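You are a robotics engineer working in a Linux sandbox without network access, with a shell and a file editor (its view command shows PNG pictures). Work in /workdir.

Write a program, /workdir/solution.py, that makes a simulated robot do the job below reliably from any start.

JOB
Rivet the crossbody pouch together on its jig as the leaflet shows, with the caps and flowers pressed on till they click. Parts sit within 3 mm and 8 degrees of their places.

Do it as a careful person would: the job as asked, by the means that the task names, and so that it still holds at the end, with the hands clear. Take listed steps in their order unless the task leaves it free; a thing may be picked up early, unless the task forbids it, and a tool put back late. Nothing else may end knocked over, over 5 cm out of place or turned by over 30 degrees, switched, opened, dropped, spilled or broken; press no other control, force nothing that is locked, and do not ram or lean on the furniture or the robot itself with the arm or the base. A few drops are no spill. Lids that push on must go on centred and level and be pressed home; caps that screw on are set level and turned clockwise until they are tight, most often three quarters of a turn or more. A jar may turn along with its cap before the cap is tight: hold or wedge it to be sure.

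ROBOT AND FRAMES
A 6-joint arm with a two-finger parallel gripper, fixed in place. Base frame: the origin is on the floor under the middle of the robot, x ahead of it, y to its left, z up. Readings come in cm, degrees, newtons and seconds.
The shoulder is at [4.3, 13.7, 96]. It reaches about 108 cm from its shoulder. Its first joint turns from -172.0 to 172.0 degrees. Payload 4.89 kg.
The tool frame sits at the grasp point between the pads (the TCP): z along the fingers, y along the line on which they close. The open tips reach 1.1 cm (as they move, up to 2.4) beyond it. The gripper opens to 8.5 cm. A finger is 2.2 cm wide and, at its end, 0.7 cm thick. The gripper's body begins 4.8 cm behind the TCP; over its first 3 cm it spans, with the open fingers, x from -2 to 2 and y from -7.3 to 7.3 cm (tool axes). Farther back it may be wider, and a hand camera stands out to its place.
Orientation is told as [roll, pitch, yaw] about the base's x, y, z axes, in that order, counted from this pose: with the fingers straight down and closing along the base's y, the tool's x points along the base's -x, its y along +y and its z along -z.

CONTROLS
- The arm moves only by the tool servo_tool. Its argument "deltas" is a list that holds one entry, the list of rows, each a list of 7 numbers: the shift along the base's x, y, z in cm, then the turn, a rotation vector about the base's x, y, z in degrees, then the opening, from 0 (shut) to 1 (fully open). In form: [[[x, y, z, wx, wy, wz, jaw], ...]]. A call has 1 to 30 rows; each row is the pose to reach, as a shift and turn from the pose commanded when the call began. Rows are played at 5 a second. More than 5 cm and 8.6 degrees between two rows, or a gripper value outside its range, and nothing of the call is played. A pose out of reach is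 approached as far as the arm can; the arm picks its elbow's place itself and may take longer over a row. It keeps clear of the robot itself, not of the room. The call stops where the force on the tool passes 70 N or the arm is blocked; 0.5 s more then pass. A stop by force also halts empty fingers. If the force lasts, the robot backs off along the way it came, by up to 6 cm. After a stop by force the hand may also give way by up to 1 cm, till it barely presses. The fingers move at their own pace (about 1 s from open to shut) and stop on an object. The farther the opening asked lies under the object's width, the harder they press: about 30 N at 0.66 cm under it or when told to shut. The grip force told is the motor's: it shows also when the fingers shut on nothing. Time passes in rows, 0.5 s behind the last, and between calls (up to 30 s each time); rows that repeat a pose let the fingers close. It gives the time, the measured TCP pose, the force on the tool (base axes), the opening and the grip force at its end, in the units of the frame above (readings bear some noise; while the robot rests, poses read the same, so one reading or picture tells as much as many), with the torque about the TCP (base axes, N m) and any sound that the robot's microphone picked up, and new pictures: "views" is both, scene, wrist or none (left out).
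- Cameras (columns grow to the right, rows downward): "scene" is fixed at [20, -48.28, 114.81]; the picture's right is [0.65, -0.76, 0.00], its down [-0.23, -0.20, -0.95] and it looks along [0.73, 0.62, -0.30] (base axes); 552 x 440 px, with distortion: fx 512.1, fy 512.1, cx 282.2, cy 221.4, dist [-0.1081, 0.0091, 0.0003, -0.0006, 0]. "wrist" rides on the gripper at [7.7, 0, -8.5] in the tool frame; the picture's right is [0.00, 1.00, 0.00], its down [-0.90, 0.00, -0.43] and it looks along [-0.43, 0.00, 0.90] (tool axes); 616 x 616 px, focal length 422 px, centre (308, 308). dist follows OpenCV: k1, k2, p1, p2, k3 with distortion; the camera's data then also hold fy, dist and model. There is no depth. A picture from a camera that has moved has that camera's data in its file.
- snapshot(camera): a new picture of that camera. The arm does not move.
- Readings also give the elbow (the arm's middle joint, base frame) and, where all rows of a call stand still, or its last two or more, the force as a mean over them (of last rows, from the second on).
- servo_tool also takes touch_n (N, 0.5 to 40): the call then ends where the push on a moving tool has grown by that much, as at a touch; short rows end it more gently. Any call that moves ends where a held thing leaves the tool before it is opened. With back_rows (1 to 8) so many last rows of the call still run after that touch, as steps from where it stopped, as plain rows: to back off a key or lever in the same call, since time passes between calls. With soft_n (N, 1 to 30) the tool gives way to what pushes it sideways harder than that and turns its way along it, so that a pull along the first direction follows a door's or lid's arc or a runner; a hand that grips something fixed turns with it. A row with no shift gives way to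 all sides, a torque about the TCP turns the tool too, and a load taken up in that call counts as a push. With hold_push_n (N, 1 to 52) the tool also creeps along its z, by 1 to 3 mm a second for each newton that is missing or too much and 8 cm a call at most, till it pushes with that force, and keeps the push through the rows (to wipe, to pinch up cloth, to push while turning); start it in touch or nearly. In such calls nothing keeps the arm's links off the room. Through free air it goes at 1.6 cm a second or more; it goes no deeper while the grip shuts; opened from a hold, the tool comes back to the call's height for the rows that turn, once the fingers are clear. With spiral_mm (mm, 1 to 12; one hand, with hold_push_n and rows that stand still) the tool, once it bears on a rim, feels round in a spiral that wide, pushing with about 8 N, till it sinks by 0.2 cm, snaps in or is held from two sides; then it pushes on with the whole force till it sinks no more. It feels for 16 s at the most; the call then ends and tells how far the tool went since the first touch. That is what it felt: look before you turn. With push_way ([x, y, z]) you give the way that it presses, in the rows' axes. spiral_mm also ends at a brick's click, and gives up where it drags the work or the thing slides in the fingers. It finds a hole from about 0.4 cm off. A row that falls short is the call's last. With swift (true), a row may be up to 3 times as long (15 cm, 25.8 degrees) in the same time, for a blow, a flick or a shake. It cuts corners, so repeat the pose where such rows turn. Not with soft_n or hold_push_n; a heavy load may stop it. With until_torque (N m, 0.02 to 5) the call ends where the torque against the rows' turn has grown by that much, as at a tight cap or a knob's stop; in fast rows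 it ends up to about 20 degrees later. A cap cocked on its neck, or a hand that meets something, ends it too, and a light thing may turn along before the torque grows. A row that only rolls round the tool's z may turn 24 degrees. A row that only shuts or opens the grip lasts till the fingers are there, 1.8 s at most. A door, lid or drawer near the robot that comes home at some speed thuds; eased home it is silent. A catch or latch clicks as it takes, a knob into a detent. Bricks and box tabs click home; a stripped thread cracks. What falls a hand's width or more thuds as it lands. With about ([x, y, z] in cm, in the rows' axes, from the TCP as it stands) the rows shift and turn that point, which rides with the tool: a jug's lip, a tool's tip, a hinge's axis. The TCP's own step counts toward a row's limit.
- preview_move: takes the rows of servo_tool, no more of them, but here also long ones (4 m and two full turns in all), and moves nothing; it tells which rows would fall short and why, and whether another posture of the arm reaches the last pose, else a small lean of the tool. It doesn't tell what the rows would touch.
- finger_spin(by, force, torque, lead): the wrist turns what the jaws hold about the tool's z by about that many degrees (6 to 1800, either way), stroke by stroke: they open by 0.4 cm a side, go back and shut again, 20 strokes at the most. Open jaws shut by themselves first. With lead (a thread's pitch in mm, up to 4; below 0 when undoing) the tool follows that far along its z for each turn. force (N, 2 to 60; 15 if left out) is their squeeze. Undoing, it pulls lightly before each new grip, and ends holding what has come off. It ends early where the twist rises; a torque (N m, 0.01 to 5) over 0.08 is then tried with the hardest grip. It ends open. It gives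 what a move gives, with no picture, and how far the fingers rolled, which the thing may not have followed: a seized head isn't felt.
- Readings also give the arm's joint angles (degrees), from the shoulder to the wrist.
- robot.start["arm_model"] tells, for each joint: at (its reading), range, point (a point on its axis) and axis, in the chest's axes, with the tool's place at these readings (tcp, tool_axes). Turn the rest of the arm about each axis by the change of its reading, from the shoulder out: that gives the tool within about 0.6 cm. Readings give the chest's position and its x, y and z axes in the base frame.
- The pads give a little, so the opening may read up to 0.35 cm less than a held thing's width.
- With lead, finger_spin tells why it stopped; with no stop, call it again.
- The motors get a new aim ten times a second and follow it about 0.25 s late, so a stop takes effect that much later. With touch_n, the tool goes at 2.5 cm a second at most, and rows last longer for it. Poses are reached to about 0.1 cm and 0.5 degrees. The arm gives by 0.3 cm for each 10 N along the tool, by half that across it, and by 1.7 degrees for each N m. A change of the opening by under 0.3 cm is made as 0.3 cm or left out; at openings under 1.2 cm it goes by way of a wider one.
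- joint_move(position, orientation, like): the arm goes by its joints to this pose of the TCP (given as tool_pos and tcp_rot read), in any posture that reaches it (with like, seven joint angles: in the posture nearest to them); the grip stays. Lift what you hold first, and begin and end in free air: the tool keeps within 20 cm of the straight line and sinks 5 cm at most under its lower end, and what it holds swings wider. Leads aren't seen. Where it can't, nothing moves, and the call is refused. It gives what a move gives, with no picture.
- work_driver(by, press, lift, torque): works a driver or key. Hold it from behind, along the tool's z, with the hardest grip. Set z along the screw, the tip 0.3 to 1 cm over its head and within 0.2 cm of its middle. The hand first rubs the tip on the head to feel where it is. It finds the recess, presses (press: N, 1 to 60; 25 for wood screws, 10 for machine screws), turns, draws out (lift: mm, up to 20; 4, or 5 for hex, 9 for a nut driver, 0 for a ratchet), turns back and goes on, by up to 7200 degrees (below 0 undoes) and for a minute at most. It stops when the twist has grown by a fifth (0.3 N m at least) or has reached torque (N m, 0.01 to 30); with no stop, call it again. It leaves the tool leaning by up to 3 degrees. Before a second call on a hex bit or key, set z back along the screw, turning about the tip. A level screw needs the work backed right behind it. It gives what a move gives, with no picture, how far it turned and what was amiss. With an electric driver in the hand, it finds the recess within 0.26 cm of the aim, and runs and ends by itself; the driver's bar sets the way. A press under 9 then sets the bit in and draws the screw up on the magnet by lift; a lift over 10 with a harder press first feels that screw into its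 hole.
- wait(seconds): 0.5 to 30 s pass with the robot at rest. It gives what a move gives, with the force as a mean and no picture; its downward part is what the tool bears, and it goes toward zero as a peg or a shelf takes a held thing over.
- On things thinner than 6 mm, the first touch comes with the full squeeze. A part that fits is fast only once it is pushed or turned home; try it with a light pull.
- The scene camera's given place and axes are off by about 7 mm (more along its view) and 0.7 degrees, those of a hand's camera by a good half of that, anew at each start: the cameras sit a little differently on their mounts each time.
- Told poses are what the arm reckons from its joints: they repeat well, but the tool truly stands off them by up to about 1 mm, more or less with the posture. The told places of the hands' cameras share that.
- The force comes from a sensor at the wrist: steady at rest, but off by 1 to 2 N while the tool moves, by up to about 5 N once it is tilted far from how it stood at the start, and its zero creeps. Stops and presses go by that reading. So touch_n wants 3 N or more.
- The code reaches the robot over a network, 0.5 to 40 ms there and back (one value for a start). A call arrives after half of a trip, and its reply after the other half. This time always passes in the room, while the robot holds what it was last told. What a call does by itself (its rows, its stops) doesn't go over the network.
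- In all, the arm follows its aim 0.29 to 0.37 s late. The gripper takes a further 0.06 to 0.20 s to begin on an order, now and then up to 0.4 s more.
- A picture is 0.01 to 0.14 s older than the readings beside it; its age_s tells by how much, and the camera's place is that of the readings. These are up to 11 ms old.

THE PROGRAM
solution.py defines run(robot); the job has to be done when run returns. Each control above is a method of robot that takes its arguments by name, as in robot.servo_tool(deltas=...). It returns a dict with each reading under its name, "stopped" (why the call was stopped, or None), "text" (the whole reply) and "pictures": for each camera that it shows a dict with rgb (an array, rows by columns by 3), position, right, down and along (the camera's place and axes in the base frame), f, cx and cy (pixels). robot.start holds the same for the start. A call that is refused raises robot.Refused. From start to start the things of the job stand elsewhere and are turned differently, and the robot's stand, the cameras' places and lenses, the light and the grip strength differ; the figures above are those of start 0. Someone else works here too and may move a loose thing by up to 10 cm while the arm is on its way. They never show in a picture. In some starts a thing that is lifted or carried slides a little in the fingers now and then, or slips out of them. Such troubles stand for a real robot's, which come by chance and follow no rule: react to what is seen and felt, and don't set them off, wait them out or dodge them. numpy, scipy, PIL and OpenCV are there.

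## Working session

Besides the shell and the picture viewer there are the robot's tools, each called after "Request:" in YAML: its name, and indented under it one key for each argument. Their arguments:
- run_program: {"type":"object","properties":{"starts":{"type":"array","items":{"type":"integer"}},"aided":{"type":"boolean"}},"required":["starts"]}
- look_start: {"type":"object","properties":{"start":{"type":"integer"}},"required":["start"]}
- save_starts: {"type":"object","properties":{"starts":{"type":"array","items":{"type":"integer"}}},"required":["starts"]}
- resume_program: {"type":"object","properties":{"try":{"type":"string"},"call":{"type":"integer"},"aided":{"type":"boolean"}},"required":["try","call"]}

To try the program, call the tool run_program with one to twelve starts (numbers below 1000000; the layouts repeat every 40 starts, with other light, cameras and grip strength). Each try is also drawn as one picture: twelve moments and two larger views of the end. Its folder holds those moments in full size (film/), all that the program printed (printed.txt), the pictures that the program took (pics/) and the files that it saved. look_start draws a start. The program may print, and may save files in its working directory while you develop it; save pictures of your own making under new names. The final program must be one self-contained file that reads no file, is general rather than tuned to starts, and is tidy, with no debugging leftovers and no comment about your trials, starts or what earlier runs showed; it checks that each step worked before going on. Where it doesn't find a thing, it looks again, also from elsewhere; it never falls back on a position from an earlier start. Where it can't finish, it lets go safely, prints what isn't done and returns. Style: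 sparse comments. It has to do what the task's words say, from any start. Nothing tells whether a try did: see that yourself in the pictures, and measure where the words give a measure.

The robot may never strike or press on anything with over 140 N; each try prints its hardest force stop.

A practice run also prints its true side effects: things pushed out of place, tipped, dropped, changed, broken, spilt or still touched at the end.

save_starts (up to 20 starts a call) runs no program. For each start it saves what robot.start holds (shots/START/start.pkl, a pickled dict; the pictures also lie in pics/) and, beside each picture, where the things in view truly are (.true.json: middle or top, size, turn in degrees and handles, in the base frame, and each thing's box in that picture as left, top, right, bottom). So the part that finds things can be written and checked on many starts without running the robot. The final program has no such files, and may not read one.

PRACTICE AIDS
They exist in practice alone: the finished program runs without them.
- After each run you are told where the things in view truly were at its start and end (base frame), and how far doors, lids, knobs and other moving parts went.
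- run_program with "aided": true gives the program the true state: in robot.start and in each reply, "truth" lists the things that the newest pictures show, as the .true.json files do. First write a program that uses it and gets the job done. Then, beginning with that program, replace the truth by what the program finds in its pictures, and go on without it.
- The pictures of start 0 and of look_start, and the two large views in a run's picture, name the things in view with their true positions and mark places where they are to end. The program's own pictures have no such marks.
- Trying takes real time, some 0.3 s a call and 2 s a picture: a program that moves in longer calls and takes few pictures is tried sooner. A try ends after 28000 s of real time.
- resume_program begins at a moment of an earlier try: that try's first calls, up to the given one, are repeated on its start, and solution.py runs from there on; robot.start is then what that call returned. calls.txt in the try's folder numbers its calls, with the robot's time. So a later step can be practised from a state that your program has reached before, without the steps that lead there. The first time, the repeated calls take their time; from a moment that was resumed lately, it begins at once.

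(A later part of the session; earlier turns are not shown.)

Request:
run_program:
  starts: [80,81,82,83,84,85,86,87,88,89,90,91]

```text
start 80: the program ran to its end; ended at 485 s after 234 calls; force stops 0; side effects: none; picture: runs/032_start80/film.png
truly, at the start (base frame, cm): rivet post middle [78.1, -0.6, 76.3], turned -90.0 degrees; rivet post middle [78.1, -4.8, 76.3], turned -90.0 degrees; rivet post middle [78.0, -9.0, 76.3], turned -90.0 degrees; rivet post middle [82.3, -0.7, 76.3], turned -90.0 degrees; rivet post middle [82.3, -4.9, 76.3], turned -90.0 degrees; rivet post middle [82.2, -9.0, 76.3], turned -90.0 degrees; back panel middle [86.5, 52.6, 76.2], turned -91.0 degrees; tall pocket middle [85.7, 38.7, 76.2], turned -91.0 degrees; short pocket middle [89.7, -20.0, 76.2], turned -90.0 degrees; strap tab middle [79.0, -16.0, 76.0], turned -90.0 degrees; strap tab middle [79.0, -23.0, 76.0], turned -90.0 degrees; rivet cap middle [86.5, -0.7, 76.0], turned -90.0 degrees; rivet cap middle [86.5, -4.9, 76.0], turned -90.0 degrees; rivet cap middle [86.4, -9.1, 76.0], turned -90.0 degrees; rivet cap middle [90.7, -0.7, 76.0], turned -90.0 degrees; rivet cap middle [90.7, -4.9, 76.0], turned -90.0 degrees
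truly, at the end (base frame, cm): back panel middle [94.1, 16.5, 77.1], turned -90.0 degrees; tall pocket middle [92.2, 16.5, 77.3], turned -90.0 degrees; short pocket middle [90.2, 16.5, 77.6], turned -90.0 degrees; strap tab middle [98.8, 23.0, 77.5], turned 90.0 degrees; strap tab middle [98.8, 9.9, 77.5], turned -92.0 degrees; rivet cap middle [94.8, 20.9, 77.7], turned -156.0 degrees; rivet cap middle [94.8, 12.1, 77.7], turned -90.0 degrees; rivet cap middle [85.3, 20.9, 77.7], turned -90.0 degrees; rivet cap middle [98.8, 20.9, 77.7], turned -114.0 degrees; rivet cap middle [98.8, 12.1, 77.7], turned -90.0 degrees; rivet cap middle [85.3, 12.1, 77.7], turned -90.0 degrees; felt flower middle [88.3, 18.1, 77.8], turned -91.0 degrees; felt flower middle [90.1, 14.6, 77.8], turned -89.0 degrees; rivet jig middle [94.0, 16.5, 76.1], turned -90.0 degrees; crossbody pouch leaflet middle [118.5, 16.5, 88.3], turned -90.0 degrees; panel tray middle [86.3, 45.6, 75.6], turned -91.0 degrees
BAD v37 short pocket [-0.06  0.07  0.01] 0.2462508311526809 0.12789123085755705 [0.57 0.93]
BAD v38 short pocket [-0.05  0.09  0.04] 1.9454342554806092 0.058928352120545924 [0.77 0.63]
Done: the pouch is riveted together.

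start 81: the program ran to its end; ended at 650 s after 283 calls; force stops 0; side effects: none; picture: runs/032_start81/film.png
truly, at the start (base frame, cm): rivet post middle [70.2, -10.7, 76.3], turned -90.0 degrees; rivet post middle [70.2, -14.9, 76.3], turned -90.0 degrees; rivet post middle [70.2, -19.1, 76.3], turned -90.0 degrees; rivet post middle [74.4, -10.7, 76.3], turned -90.0 degrees; rivet post middle [74.4, -14.9, 76.3], turned -90.0 degrees; rivet post middle [74.4, -19.1, 76.3], turned -90.0 degrees; back panel middle [77.9, 42.3, 76.2], turned -93.0 degrees; tall pocket middle [76.7, 28.3, 76.2], turned -93.0 degrees; short pocket middle [81.9, -30.0, 76.2], turned -90.0 degrees; strap tab middle [71.2, -26.1, 76.0], turned -90.0 degrees; strap tab middle [71.2, -33.1, 76.0], turned -90.0 degrees; rivet cap middle [78.6, -10.7, 76.0], turned -90.0 degrees; rivet cap middle [78.6, -14.9, 76.0], turned -90.0 degrees; rivet cap middle [78.6, -19.1, 76.0], turned -90.0 degrees; rivet cap middle [82.8, -10.7, 76.0], turned -90.0 degrees; rivet cap middle [82.8, -14.9, 76.0], turned -90.0 degrees
truly, at the end (base frame, cm): back panel middle [84.1, 6.5, 77.1], turned -90.0 degrees; tall pocket middle [82.2, 6.5, 77.3], turned -90.0 degrees; short pocket middle [80.2, 6.5, 77.6], turned -90.0 degrees; strap tab middle [88.7, 13.0, 77.5], turned 90.0 degrees; strap tab middle [88.8, -0.1, 77.5], turned -92.0 degrees; rivet cap middle [88.9, 2.1, 77.7], turned -155.0 degrees; rivet cap middle [84.9, 2.1, 77.7], turned -90.0 degrees; rivet cap middle [75.3, 10.9, 77.7], turned -91.0 degrees; rivet cap middle [88.8, 10.9, 77.7], turned 153.0 degrees; rivet cap middle [84.8, 10.9, 77.7], turned -90.0 degrees; rivet cap middle [75.4, 2.1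, 77.7], turned -90.0 degrees; felt flower middle [78.3, 8.1, 77.8], turned -89.0 degrees; felt flower middle [80.1, 4.6, 77.8], turned -90.0 degrees; rivet jig middle [84.0, 6.5, 76.1], turned -90.0 degrees; crossbody pouch leaflet middle [108.5, 6.5, 88.3], turned -90.0 degrees; rivet tray middle [78.0, -22.6, 75.6], turned -90.0 degrees
TROUBLE post 2 the part left the fingers v12 [ 2.35 -7.93  5.31] 0.0
RESCUE rivet post 1.2 0.0 -180 18.0 0 to [ -0.37 -20.05   1.85]
TROUBLE post 2 the fingers missed the rivet post v17 [ -0.76 -11.63   1.82] 2.21
RESCUE rivet post 1.2 0.0 -180 18.0 0 to [ -0.17 -20.4    1.85]
TROUBLE post 2 the part left the fingers v22 [ -0.38 -11.56   2.47] 0.0
RESCUE rivet post 1.2 0.0 -180 18.0 0 to [ -0.4  -20.01   1.85]
RESCUE rivet post 1.18 0.0 180 -52 97 to [ -2.8  -20.92   1.67]
TROUBLE cap 5 the rivet cap is not where it was v77 [  3.2  -25.72   4.89] 2.28
Done: the pouch is riveted together.

start 82: the program ran to its end; ended at 398 s after 164 calls; force stops 0; side effects: none; picture: runs/032_start82/film.png
truly, at the start (base frame, cm): rivet post middle [70.4, -3.8, 76.3], turned -93.0 degrees; rivet post middle [70.1, -8.0, 76.3], turned -93.0 degrees; rivet post middle [69.9, -12.1, 76.3], turned -93.0 degrees; rivet post middle [74.5, -4.0, 76.3], turned -93.0 degrees; rivet post middle [74.3, -8.2, 76.3], turned -93.0 degrees; rivet post middle [74.1, -12.4, 76.3], turned -93.0 degrees; back panel middle [78.0, 46.7, 76.2], turned -89.0 degrees; tall pocket middle [77.9, 32.7, 76.2], turned -89.0 degrees; short pocket middle [81.0, -23.7, 76.2], turned -93.0 degrees; strap tab middle [70.5, -19.2, 76.0], turned -93.0 degrees; strap tab middle [70.1, -26.2, 76.0], turned -93.0 degrees; rivet cap middle [78.7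, -4.2, 76.0], turned -93.0 degrees; rivet cap middle [78.5, -8.4, 76.0], turned -93.0 degrees; rivet cap middle [78.3, -12.6, 76.0], turned -93.0 degrees; rivet cap middle [82.9, -4.5, 76.0], turned -93.0 degrees; rivet cap middle [82.7, -8.7, 76.0], turned -93.0 degrees
truly, at the end (base frame, cm): rivet post middle [84.8, 7.1, 77.0], turned -125.0 degrees; back panel middle [83.9, 11.5, 77.1], turned -91.0 degrees; tall pocket middle [82.0, 11.5, 77.3], turned -90.0 degrees; short pocket middle [80.1, 11.5, 77.6], turned -90.0 degrees; strap tab middle [88.8, 18.1, 77.5], turned 90.0 degrees; strap tab middle [88.8, 4.9, 77.5], turned -91.0 degrees; rivet cap middle [78.6, -1.9, 76.0], turned -93.0 degrees; rivet cap middle [78.4, -5.9, 76.0], turned -93.0 degrees; rivet cap middle [78.2, -7.1, 76.0], turned -110.0 degrees; rivet cap middle [82.8, -2.2, 76.0], turned -93.0 degrees; rivet cap middle [82.6, -6.4, 76.0], turned -93.0 degrees; rivet cap middle [82.3, -10.7, 76.0], turned -93.0 degrees; felt flower middle [86.5, -3.2, 76.1], turned -93.0 degrees; felt flower middle [86.1, -9.3, 76.1], turned -93.0 degrees; rivet tray middle [77.3, -13.8, 75.6], turned -93.0 degrees; rivet jig middle [84.0, 11.5, 76.1], turned -90.0 degrees
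TROUBLE post 4 the part left the fingers v18 [-0.74 -8.96  5.4 ] 0.0
TROUBLE short pocket the short pocket is not held as it should be v42 [7.96 0.02 5.13] 1.58
TROUBLE left tab the strap tab is not where it was v53 [ -4.7  -31.45   4.99] 1.45
Not done: cap 1, cap 2, cap 3, cap 4, cap 5, cap 6, yellow flower, pink flower (a rivet cap lies where the fingers cannot take it).

start 83: the program ran to its end; ended at 515 s after 238 calls; force stops 0; side effects: none; picture: runs/032_start83/film.png
truly, at the start (base frame, cm): rivet post middle [78.7, 6.6, 76.3], turned -92.0 degrees; rivet post middle [78.6, 2.4, 76.3], turned -92.0 degrees; rivet post middle [78.4, -1.8, 76.3], turned -92.0 degrees; rivet post middle [82.9, 6.5, 76.3], turned -92.0 degrees; rivet post middle [82.8, 2.3, 76.3], turned -92.0 degrees; rivet post middle [82.6, -1.9, 76.3], turned -92.0 degrees; back panel middle [86.7, 55.4, 76.2], turned -91.0 degrees; tall pocket middle [86.0, 41.4, 76.2], turned -91.0 degrees; short pocket middle [89.7, -13.1, 76.2], turned -92.0 degrees; strap tab middle [79.2, -8.8, 76.0], turned -92.0 degrees; strap tab middle [79.0, -15.8, 76.0], turned -92.0 degrees; rivet cap middle [87.1, 6.3, 76.0], turned -92.0 degrees; rivet cap middle [87.0, 2.1, 76.0], turned -92.0 degrees; rivet cap middle [86.8, -2.1, 76.0], turned -92.0 degrees; rivet cap middle [91.3, 6.2, 76.0], turned -92.0 degrees; rivet cap middle [91.2, 2.0, 76.0], turned -92.0 degrees
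truly, at the end (base frame, cm): back panel middle [94.1, 21.4, 77.1], turned -90.0 degrees; tall pocket middle [92.1, 21.5, 77.3], turned -90.0 degrees; short pocket middle [90.1, 21.6, 77.6], turned -90.0 degrees; strap tab middle [98.8, 27.9, 77.5], turned 90.0 degrees; strap tab middle [98.8, 14.9, 77.5], turned -93.0 degrees; rivet cap middle [98.8, 17.1, 77.7], turned -159.0 degrees; rivet cap middle [94.8, 17.1, 77.7], turned -92.0 degrees; rivet cap middle [85.3, 25.9, 77.7], turned -93.0 degrees; rivet cap middle [98.8, 25.9, 77.7], turned -111.0 degrees; rivet cap middle [94.8, 25.9, 77.7], turned -93.0 degrees; rivet cap middle [85.3, 17.1, 77.7], turned -92.0 degrees; felt flower middle [88.2, 23.2, 77.8], turned -91.0 degrees; felt flower middle [90.0, 19.7, 77.8], turned -90.0 degrees; rivet jig middle [94.0, 21.5, 76.1], turned -90.0 degrees; crossbody pouch leaflet middle [118.5, 21.5, 88.3], turned -90.0 degrees; rivet tray middle [86.1, -5.5, 75.6], turned -92.0 degrees
TROUBLE post 5 the part left the fingers v21 [ -1.81 -15.9    5.34] 0.0
Done: the pouch is riveted together.

start 84: the program ran to its end; ended at 469 s after 221 calls; force stops 0; side effects: none; picture: runs/032_start84/film.png
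truly, at the start (base frame, cm): rivet post middle [79.0, -11.1, 76.3], turned -88.0 degrees; rivet post middle [79.2, -15.3, 76.3], turned -88.0 degrees; rivet post middle [79.3, -19.5, 76.3], turned -88.0 degrees; rivet post middle [83.2, -11.0, 76.3], turned -88.0 degrees; rivet post middle [83.4, -15.2, 76.3], turned -88.0 degrees; rivet post middle [83.5, -19.4, 76.3], turned -88.0 degrees; back panel middle [87.1, 41.0, 76.2], turned -87.0 degrees; tall pocket middle [87.5, 27.0, 76.2], turned -87.0 degrees; short pocket middle [91.5, -29.9, 76.2], turned -88.0 degrees; strap tab middle [80.7, -26.5, 76.0], turned -88.0 degrees; strap tab middle [80.9, -33.5, 76.0], turned -88.0 degrees; rivet cap middle [87.4, -10.8, 76.0], turned -88.0 degrees; rivet cap middle [87.6, -15.0, 76.0], turned -88.0 degrees; rivet cap middle [87.7, -19.2, 76.0], turned -88.0 degrees; rivet cap middle [91.6, -10.6, 76.0], turned -88.0 degrees; rivet cap middle [91.8, -14.8, 76.0], turned -88.0 degrees
truly, at the end (base frame, cm): back panel middle [94.1, 6.5, 77.1], turned -90.0 degrees; tall pocket middle [92.1, 6.5, 77.3], turned -90.0 degrees; short pocket middle [90.2, 6.5, 77.6], turned -90.0 degrees; strap tab middle [98.8, 13.0, 77.5], turned 90.0 degrees; strap tab middle [98.8, -0.1, 77.5], turned -91.0 degrees; rivet cap middle [98.8, 2.1, 77.7], turned -24.0 degrees; rivet cap middle [94.8, 2.1, 77.7], turned -87.0 degrees; rivet cap middle [85.3, 10.9, 77.7], turned -87.0 degrees; rivet cap middle [98.8, 10.9, 77.7], turned -149.0 degrees; rivet cap middle [94.8, 10.9, 77.7], turned -87.0 degrees; rivet cap middle [85.3, 2.1, 77.7], turned -88.0 degrees; felt flower middle [88.3, 8.1, 77.8], turned -91.0 degrees; felt flower middle [90.1, 4.6, 77.8], turned -90.0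 degrees; rivet jig middle [94.0, 6.5, 76.1], turned -90.0 degrees; crossbody pouch leaflet middle [118.5, 6.5, 88.3], turned -90.0 degrees; panel tray middle [87.5, 34.0, 75.6], turned -87.0 degrees
solution.py:491: RuntimeWarning: invalid value encountered in divide
  border += 0.5 * (border - middle) / np.linalg.norm(border - middle, axis=1)[:, None]
Done: the pouch is riveted together.

start 85: the program ran to its end; ended at 506 s after 237 calls; force stops 0; side effects: none; picture: runs/032_start85/film.png
truly, at the start (base frame, cm): rivet post middle [75.2, 4.3, 76.3], turned -90.0 degrees; rivet post middle [75.2, 0.1, 76.3], turned -90.0 degrees; rivet post middle [75.2, -4.1, 76.3], turned -90.0 degrees; rivet post middle [79.4, 4.3, 76.3], turned -90.0 degrees; rivet post middle [79.4, 0.1, 76.3], turned -90.0 degrees; rivet post middle [79.4, -4.1, 76.3], turned -90.0 degrees; back panel middle [82.6, 58.9, 76.2], turned -88.0 degrees; tall pocket middle [82.6, 44.9, 76.2], turned -88.0 degrees; short pocket middle [86.9, -15.0, 76.2], turned -90.0 degrees; strap tab middle [76.2, -11.1, 76.0], turned -90.0 degrees; strap tab middle [76.2, -18.1, 76.0], turned -90.0 degrees; rivet cap middle [83.6, 4.3, 76.0], turned -90.0 degrees; rivet cap middle [83.6, 0.1, 76.0], turned -90.0 degrees; rivet cap middle [83.6, -4.1, 76.0], turned -90.0 degrees; rivet cap middle [87.8, 4.3, 76.0], turned -90.0 degrees; rivet cap middle [87.8, 0.1, 76.0], turned -90.0 degrees
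truly, at the end (base frame, cm): back panel middle [89.1, 21.5, 77.1], turned -90.0 degrees; tall pocket middle [87.2, 21.5, 77.3], turned -90.0 degrees; short pocket middle [85.2, 21.4, 77.6], turned -90.0 degrees; strap tab middle [93.8, 28.1, 77.5], turned 92.0 degrees; strap tab middle [93.9, 14.9, 77.5], turned -90.0 degrees; rivet cap middle [93.8, 17.1, 77.7], turned -114.0 degrees; rivet cap middle [89.8, 17.1, 77.7], turned -91.0 degrees; rivet cap middle [80.3, 25.9, 77.7], turned -90.0 degrees; rivet cap middle [93.8, 25.9, 77.7], turned -113.0 degrees; rivet cap middle [89.9, 25.9, 77.7], turned -90.0 degrees; rivet cap middle [80.3, 17.1, 77.7], turned -90.0 degrees; felt flower middle [83.3, 23.0, 77.8], turned -90.0 degrees; felt flower middle [85.1, 19.5, 77.8], turned -90.0 degrees; rivet jig middle [89.0, 21.5, 76.1], turned -90.0 degrees; crossbody pouch leaflet middle [113.5, 21.5, 88.3], turned -90.0 degrees; rivet tray middle [83.0, -7.5, 75.6], turned -90.0 degrees
TROUBLE post 3 the rivet post is not where it was v15 [ -5.36 -17.2    5.13] 1.99
Done: the pouch is riveted together.

start 86: the program ran to its end; ended at 491 s after 245 calls; force stops 0; side effects: none; picture: runs/032_start86/film.png
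truly, at the start (base frame, cm): rivet post middle [68.0, -0.6, 76.3], turned -87.0 degrees; rivet post middle [68.3, -4.8, 76.3], turned -87.0 degrees; rivet post middle [68.5, -9.0, 76.3], turned -87.0 degrees; rivet post middle [72.2, -0.4, 76.3], turned -87.0 degrees; rivet post middle [72.4, -4.6, 76.3], turned -87.0 degrees; rivet post middle [72.7, -8.8, 76.3], turned -87.0 degrees; back panel middle [77.9, 52.5, 76.2], turned -93.0 degrees; tall pocket middle [76.8, 38.6, 76.2], turned -93.0 degrees; short pocket middle [80.8, -19.2, 76.2], turned -87.0 degrees; strap tab middle [69.9, -15.9, 76.0], turned -87.0 degrees; strap tab middle [70.3, -22.9, 76.0], turned -87.0 degrees; rivet cap middle [76.4, -0.1, 76.0], turned -87.0 degrees; rivet cap middle [76.6, -4.3, 76.0], turned -87.0 degrees; rivet cap middle [76.9, -8.5, 76.0], turned -87.0 degrees; rivet cap middle [80.6, 0.1, 76.0], turned -87.0 degrees; rivet cap middle [80.8, -4.1, 76.0], turned -87.0 degrees
truly, at the end (base frame, cm): back panel middle [84.1, 16.4, 77.1], turned -90.0 degrees; tall pocket middle [82.2, 16.4, 77.3], turned -90.0 degrees; short pocket middle [80.1, 16.5, 77.6], turned -90.0 degrees; strap tab middle [88.8, 23.1, 77.5], turned 91.0 degrees; strap tab middle [88.8, 9.9, 77.5], turned -92.0 degrees; rivet cap middle [88.8, 12.1, 77.7], turned -112.0 degrees; rivet cap middle [84.8, 12.1, 77.7], turned -77.0 degrees; rivet cap middle [75.4, 20.9, 77.7], turned -72.0 degrees; rivet cap middle [88.9, 20.9, 77.7], turned -113.0 degrees; rivet cap middle [84.9, 20.9, 77.7], turned -74.0 degrees; rivet cap middle [75.3, 12.1, 77.7], turned -73.0 degrees; felt flower middle [78.2, 18.1, 77.8], turned -91.0 degrees; felt flower middle [80.0, 14.6, 77.8], turned -92.0 degrees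; rivet jig middle [84.0, 16.5, 76.1], turned -90.0 degrees; crossbody pouch leaflet middle [108.5, 16.5, 88.3], turned -90.0 degrees; rivet tray middle [76.5, -11.9, 75.6], turned -87.0 degrees
Done: the pouch is riveted together.

start 87: the program ran to its end; ended at 484 s after 231 calls; force stops 0; side effects: none; picture: runs/032_start87/film.png
truly, at the start (base frame, cm): rivet post middle [68.8, -11.0, 76.3], turned -89.0 degrees; rivet post middle [68.9, -15.2, 76.3], turned -89.0 degrees; rivet post middle [68.9, -19.4, 76.3], turned -89.0 degrees; rivet post middle [73.0, -10.9, 76.3], turned -89.0 degrees; rivet post middle [73.1, -15.1, 76.3], turned -89.0 degrees; rivet post middle [73.1, -19.3, 76.3], turned -89.0 degrees; back panel middle [76.6, 41.3, 76.2], turned -91.0 degrees; tall pocket middle [76.0, 27.3, 76.2], turned -91.0 degrees; short pocket middle [80.7, -30.2, 76.2], turned -89.0 degrees; strap tab middle [70.0, -26.4, 76.0], turned -89.0 degrees; strap tab middle [70.1, -33.4, 76.0], turned -89.0 degrees; rivet cap middle [77.2, -10.9, 76.0], turned -89.0 degrees; rivet cap middle [77.3, -15.1, 76.0], turned -89.0 degrees; rivet cap middle [77.3, -19.3, 76.0], turned -89.0 degrees; rivet cap middle [81.4, -10.9, 76.0], turned -89.0 degrees; rivet cap middle [81.5, -15.1, 76.0], turned -89.0 degrees
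truly, at the end (base frame, cm): back panel middle [84.1, 6.4, 77.1], turned -90.0 degrees; tall pocket middle [82.1, 6.4, 77.3], turned -90.0 degrees; short pocket middle [80.1, 6.4, 77.6], turned -90.0 degrees; strap tab middle [88.7, 12.9, 77.5], turned 91.0 degrees; strap tab middle [88.9, -0.1, 77.5], turned -92.0 degrees; rivet cap middle [88.8, 2.1, 77.7], turned -156.0 degrees; rivet cap middle [84.8, 2.1, 77.7], turned -87.0 degrees; rivet cap middle [75.3, 10.9, 77.7], turned -89.0 degrees; rivet cap middle [88.8, 10.9, 77.7], turned 156.0 degrees; rivet cap middle [84.8, 10.9, 77.7], turned -89.0 degrees; rivet cap middle [75.3, 2.1, 77.7], turned -88.0 degrees; felt flower middle [78.2, 8.0, 77.8], turned -90.0 degrees; felt flower middle [80.0, 4.5, 77.8], turned -91.0 degrees; rivet jig middle [84.0, 6.5, 76.1], turned -90.0 degrees; crossbody pouch leaflet middle [108.5, 6.5, 88.3], turned -90.0 degrees; panel tray middle [76.5, 34.3, 75.6], turned -91.0 degrees
NOTE straighten -6.726500038121912
Done: the pouch is riveted together.

start 88: the program ran to its end; ended at 465 s after 223 calls; force stops 0; side effects: none; picture: runs/032_start88/film.png
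truly, at the start (base frame, cm): rivet post middle [70.2, -0.7, 76.3], turned -90.0 degrees; rivet post middle [70.2, -4.9, 76.3], turned -90.0 degrees; rivet post middle [70.2, -9.1, 76.3], turned -90.0 degrees; rivet post middle [74.4, -0.7, 76.3], turned -90.0 degrees; rivet post middle [74.4, -4.9, 76.3], turned -90.0 degrees; rivet post middle [74.4, -9.1, 76.3], turned -90.0 degrees; back panel middle [76.6, 54.8, 76.2], turned -90.0 degrees; tall pocket middle [76.2, 40.8, 76.2], turned -90.0 degrees; short pocket middle [81.9, -20.0, 76.2], turned -90.0 degrees; strap tab middle [71.2, -16.1, 76.0], turned -90.0 degrees; strap tab middle [71.2, -23.1, 76.0], turned -90.0 degrees; rivet cap middle [78.6, -0.7, 76.0], turned -90.0 degrees; rivet cap middle [78.6, -4.9, 76.0], turned -90.0 degrees; rivet cap middle [78.6, -9.1, 76.0], turned -90.0 degrees; rivet cap middle [82.8, -0.7, 76.0], turned -90.0 degrees; rivet cap middle [82.8, -4.9, 76.0], turned -90.0 degrees
truly, at the end (base frame, cm): back panel middle [84.0, 16.5, 77.1], turned -90.0 degrees; tall pocket middle [82.1, 16.5, 77.3], turned -90.0 degrees; short pocket middle [80.1, 16.6, 77.6], turned -90.0 degrees; strap tab middle [88.8, 23.1, 77.5], turned 89.0 degrees; strap tab middle [88.9, 10.0, 77.5], turned -90.0 degrees; rivet cap middle [88.8, 12.1, 77.7], turned -115.0 degrees; rivet cap middle [84.8, 12.1, 77.7], turned -90.0 degrees; rivet cap middle [75.3, 20.9, 77.7], turned -90.0 degrees; rivet cap middle [88.8, 20.9, 77.7], turned 155.0 degrees; rivet cap middle [84.8, 20.9, 77.7], turned -90.0 degrees; rivet cap middle [75.3, 12.1, 77.7], turned -90.0 degrees; felt flower middle [78.2, 18.2, 77.8], turned -91.0 degrees; felt flower middle [79.9, 14.7, 77.8], turned -90.0 degrees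; rivet jig middle [84.0, 16.5, 76.1], turned -90.0 degrees; crossbody pouch leaflet middle [108.5, 16.5, 88.3], turned -90.0 degrees; rivet tray middle [78.0, -12.5, 75.6], turned -90.0 degrees
Done: the pouch is riveted together.

start 89: the program ran to its end; ended at 512 s after 236 calls; force stops 0; side effects: none; picture: runs/032_start89/film.png
truly, at the start (base frame, cm): rivet post middle [75.3, 11.6, 76.3], turned -93.0 degrees; rivet post middle [75.1, 7.4, 76.3], turned -93.0 degrees; rivet post middle [74.9, 3.2, 76.3], turned -93.0 degrees; rivet post middle [79.5, 11.4, 76.3], turned -93.0 degrees; rivet post middle [79.3, 7.2, 76.3], turned -93.0 degrees; rivet post middle [79.1, 3.0, 76.3], turned -93.0 degrees; back panel middle [82.0, 65.1, 76.2], turned -88.0 degrees; tall pocket middle [82.1, 51.1, 76.2], turned -88.0 degrees; short pocket middle [86.2, -8.2, 76.2], turned -93.0 degrees; strap tab middle [75.7, -3.9, 76.0], turned -93.0 degrees; strap tab middle [75.4, -10.9, 76.0], turned -93.0 degrees; rivet cap middle [83.7, 11.2, 76.0], turned -93.0 degrees; rivet cap middle [83.5, 7.0, 76.0], turned -93.0 degrees; rivet cap middle [83.3, 2.8, 76.0], turned -93.0 degrees; rivet cap middle [87.9, 11.0, 76.0], turned -93.0 degrees; rivet cap middle [87.7, 6.8, 76.0], turned -93.0 degrees
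truly, at the end (base frame, cm): back panel middle [89.1, 26.5, 77.1], turned -90.0 degrees; tall pocket middle [87.1, 26.5, 77.3], turned -90.0 degrees; short pocket middle [85.1, 26.5, 77.6], turned -90.0 degrees; strap tab middle [93.8, 33.1, 77.5], turned 90.0 degrees; strap tab middle [93.9, 19.9, 77.5], turned -91.0 degrees; rivet cap middle [93.9, 22.1, 77.7], turned -155.0 degrees; rivet cap middle [89.8, 22.1, 77.7], turned -93.0 degrees; rivet cap middle [80.4, 30.9, 77.7], turned -93.0 degrees; rivet cap middle [93.8, 30.9, 77.7], turned 150.0 degrees; rivet cap middle [89.9, 30.9, 77.7], turned -93.0 degrees; rivet cap middle [80.3, 22.1, 77.7], turned -93.0 degrees; felt flower middle [83.2, 28.1, 77.8], turned -90.0 degrees; felt flower middle [85.1, 24.6, 77.8], turned -90.0 degrees; rivet jig middle [89.0, 26.5, 76.1], turned -90.0 degrees; crossbody pouch leaflet middle [113.5, 26.5, 88.3], turned -90.0 degrees; rivet tray middle [82.6, -0.6, 75.6], turned -93.0 degrees
TROUBLE post 2 the part left the fingers v12 [ -1.25 -19.25   3.81] 0.0
Done: the pouch is riveted together.

start 90: the program ran to its end; ended at 585 s after 287 calls; force stops 0; side effects: none; picture: runs/032_start90/film.png
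truly, at the start (base frame, cm): rivet post middle [79.9, -9.0, 76.3], turned -92.0 degrees; rivet post middle [79.7, -13.2, 76.3], turned -92.0 degrees; rivet post middle [79.6, -17.4, 76.3], turned -92.0 degrees; rivet post middle [84.1, -9.1, 76.3], turned -92.0 degrees; rivet post middle [83.9, -13.3, 76.3], turned -92.0 degrees; rivet post middle [83.8, -17.5, 76.3], turned -92.0 degrees; back panel middle [87.9, 44.7, 76.2], turned -91.0 degrees; tall pocket middle [87.2, 30.7, 76.2], turned -91.0 degrees; short pocket middle [90.9, -28.7, 76.2], turned -92.0 degrees; strap tab middle [80.4, -24.4, 76.0], turned -92.0 degrees; strap tab middle [80.2, -31.4, 76.0], turned -92.0 degrees; rivet cap middle [88.3, -9.3, 76.0], turned -92.0 degrees; rivet cap middle [88.1, -13.5, 76.0], turned -92.0 degrees; rivet cap middle [88.0, -17.7, 76.0], turned -92.0 degrees; rivet cap middle [92.5, -9.4, 76.0], turned -92.0 degrees; rivet cap middle [92.3, -13.6, 76.0], turned -92.0 degrees
truly, at the end (base frame, cm): back panel middle [94.0, 6.4, 77.1], turned -90.0 degrees; tall pocket middle [92.1, 6.4, 77.3], turned -90.0 degrees; short pocket middle [90.1, 6.4, 77.6], turned -90.0 degrees; strap tab middle [98.8, 12.9, 77.5], turned 87.0 degrees; strap tab middle [98.8, -0.1, 77.5], turned -91.0 degrees; rivet cap middle [98.8, 2.0, 77.7], turned -155.0 degrees; rivet cap middle [94.8, 2.1, 77.7], turned -92.0 degrees; rivet cap middle [85.3, 10.8, 77.7], turned -93.0 degrees; rivet cap middle [98.8, 10.8, 77.7], turned -158.0 degrees; rivet cap middle [94.8, 10.8, 77.7], turned -93.0 degrees; rivet cap middle [85.3, 2.1, 77.7], turned -92.0 degrees; felt flower middle [88.2, 8.0, 77.8], turned -90.0 degrees; felt flower middle [90.0, 4.5, 77.8], turned -90.0 degrees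; rivet jig middle [94.0, 6.5, 76.1], turned -90.0 degrees; crossbody pouch leaflet middle [118.5, 6.5, 88.3], turned -90.0 degrees; rivet tray middle [87.3, -21.0, 75.6], turned -92.0 degrees
TROUBLE cap 1 the cap 1 will not go in v46 [13.52  4.25  4.34] 1.12
Done: the pouch is riveted together.

start 91: the program ran to its end; ended at 520 s after 247 calls; force stops 0; side effects: none; picture: runs/032_start91/film.png
truly, at the start (base frame, cm): rivet post middle [75.2, 5.3, 76.3], turned -92.0 degrees; rivet post middle [75.1, 1.1, 76.3], turned -92.0 degrees; rivet post middle [74.9, -3.1, 76.3], turned -92.0 degrees; rivet post middle [79.4, 5.2, 76.3], turned -92.0 degrees; rivet post middle [79.3, 1.0, 76.3], turned -92.0 degrees; rivet post middle [79.1, -3.2, 76.3], turned -92.0 degrees; back panel middle [82.4, 59.6, 76.2], turned -90.0 degrees; tall pocket middle [82.0, 45.6, 76.2], turned -90.0 degrees; short pocket middle [86.3, -14.3, 76.2], turned -92.0 degrees; strap tab middle [75.8, -10.1, 76.0], turned -92.0 degrees; strap tab middle [75.5, -17.1, 76.0], turned -92.0 degrees; rivet cap middle [83.6, 5.1, 76.0], turned -92.0 degrees; rivet cap middle [83.5, 0.9, 76.0], turned -92.0 degrees; rivet cap middle [83.3, -3.3, 76.0], turned -92.0 degrees; rivet cap middle [87.8, 4.9, 76.0], turned -92.0 degrees; rivet cap middle [87.7, 0.7, 76.0], turned -92.0 degrees
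truly, at the end (base frame, cm): back panel middle [89.0, 21.5, 77.1], turned -90.0 degrees; tall pocket middle [87.1, 21.5, 77.3], turned -90.0 degrees; short pocket middle [85.1, 21.4, 77.6], turned -90.0 degrees; strap tab middle [93.7, 28.1, 77.5], turned 91.0 degrees; strap tab middle [93.8, 14.9, 77.5], turned -90.0 degrees; rivet cap middle [93.8, 17.1, 77.7], turned -159.0 degrees; rivet cap middle [89.8, 17.1, 77.7], turned -93.0 degrees; rivet cap middle [80.3, 25.9, 77.7], turned -93.0 degrees; rivet cap middle [93.8, 25.9, 77.7], turned 155.0 degrees; rivet cap middle [89.8, 25.9, 77.7], turned -93.0 degrees; rivet cap middle [80.3, 17.1, 77.7], turned -93.0 degrees; felt flower middle [83.2, 23.1, 77.8], turned -150.0 degrees; felt flower middle [85.0, 19.5, 77.8], turned -90.0 degrees; rivet jig middle [89.0, 21.5, 76.1], turned -90.0 degrees; crossbody pouch leaflet middle [113.5, 21.5, 88.3], turned -90.0 degrees; rivet tray middle [82.6, -6.7, 75.6], turned -92.0 degrees
TROUBLE post 3 the rivet post is not where it was v15 [ -5.41 -16.14   5.17] 2.01
TROUBLE pink flower the part left the fingers v66 [ 5.49 -3.45  5.02] 1.48
Done: the pouch is riveted together.
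```

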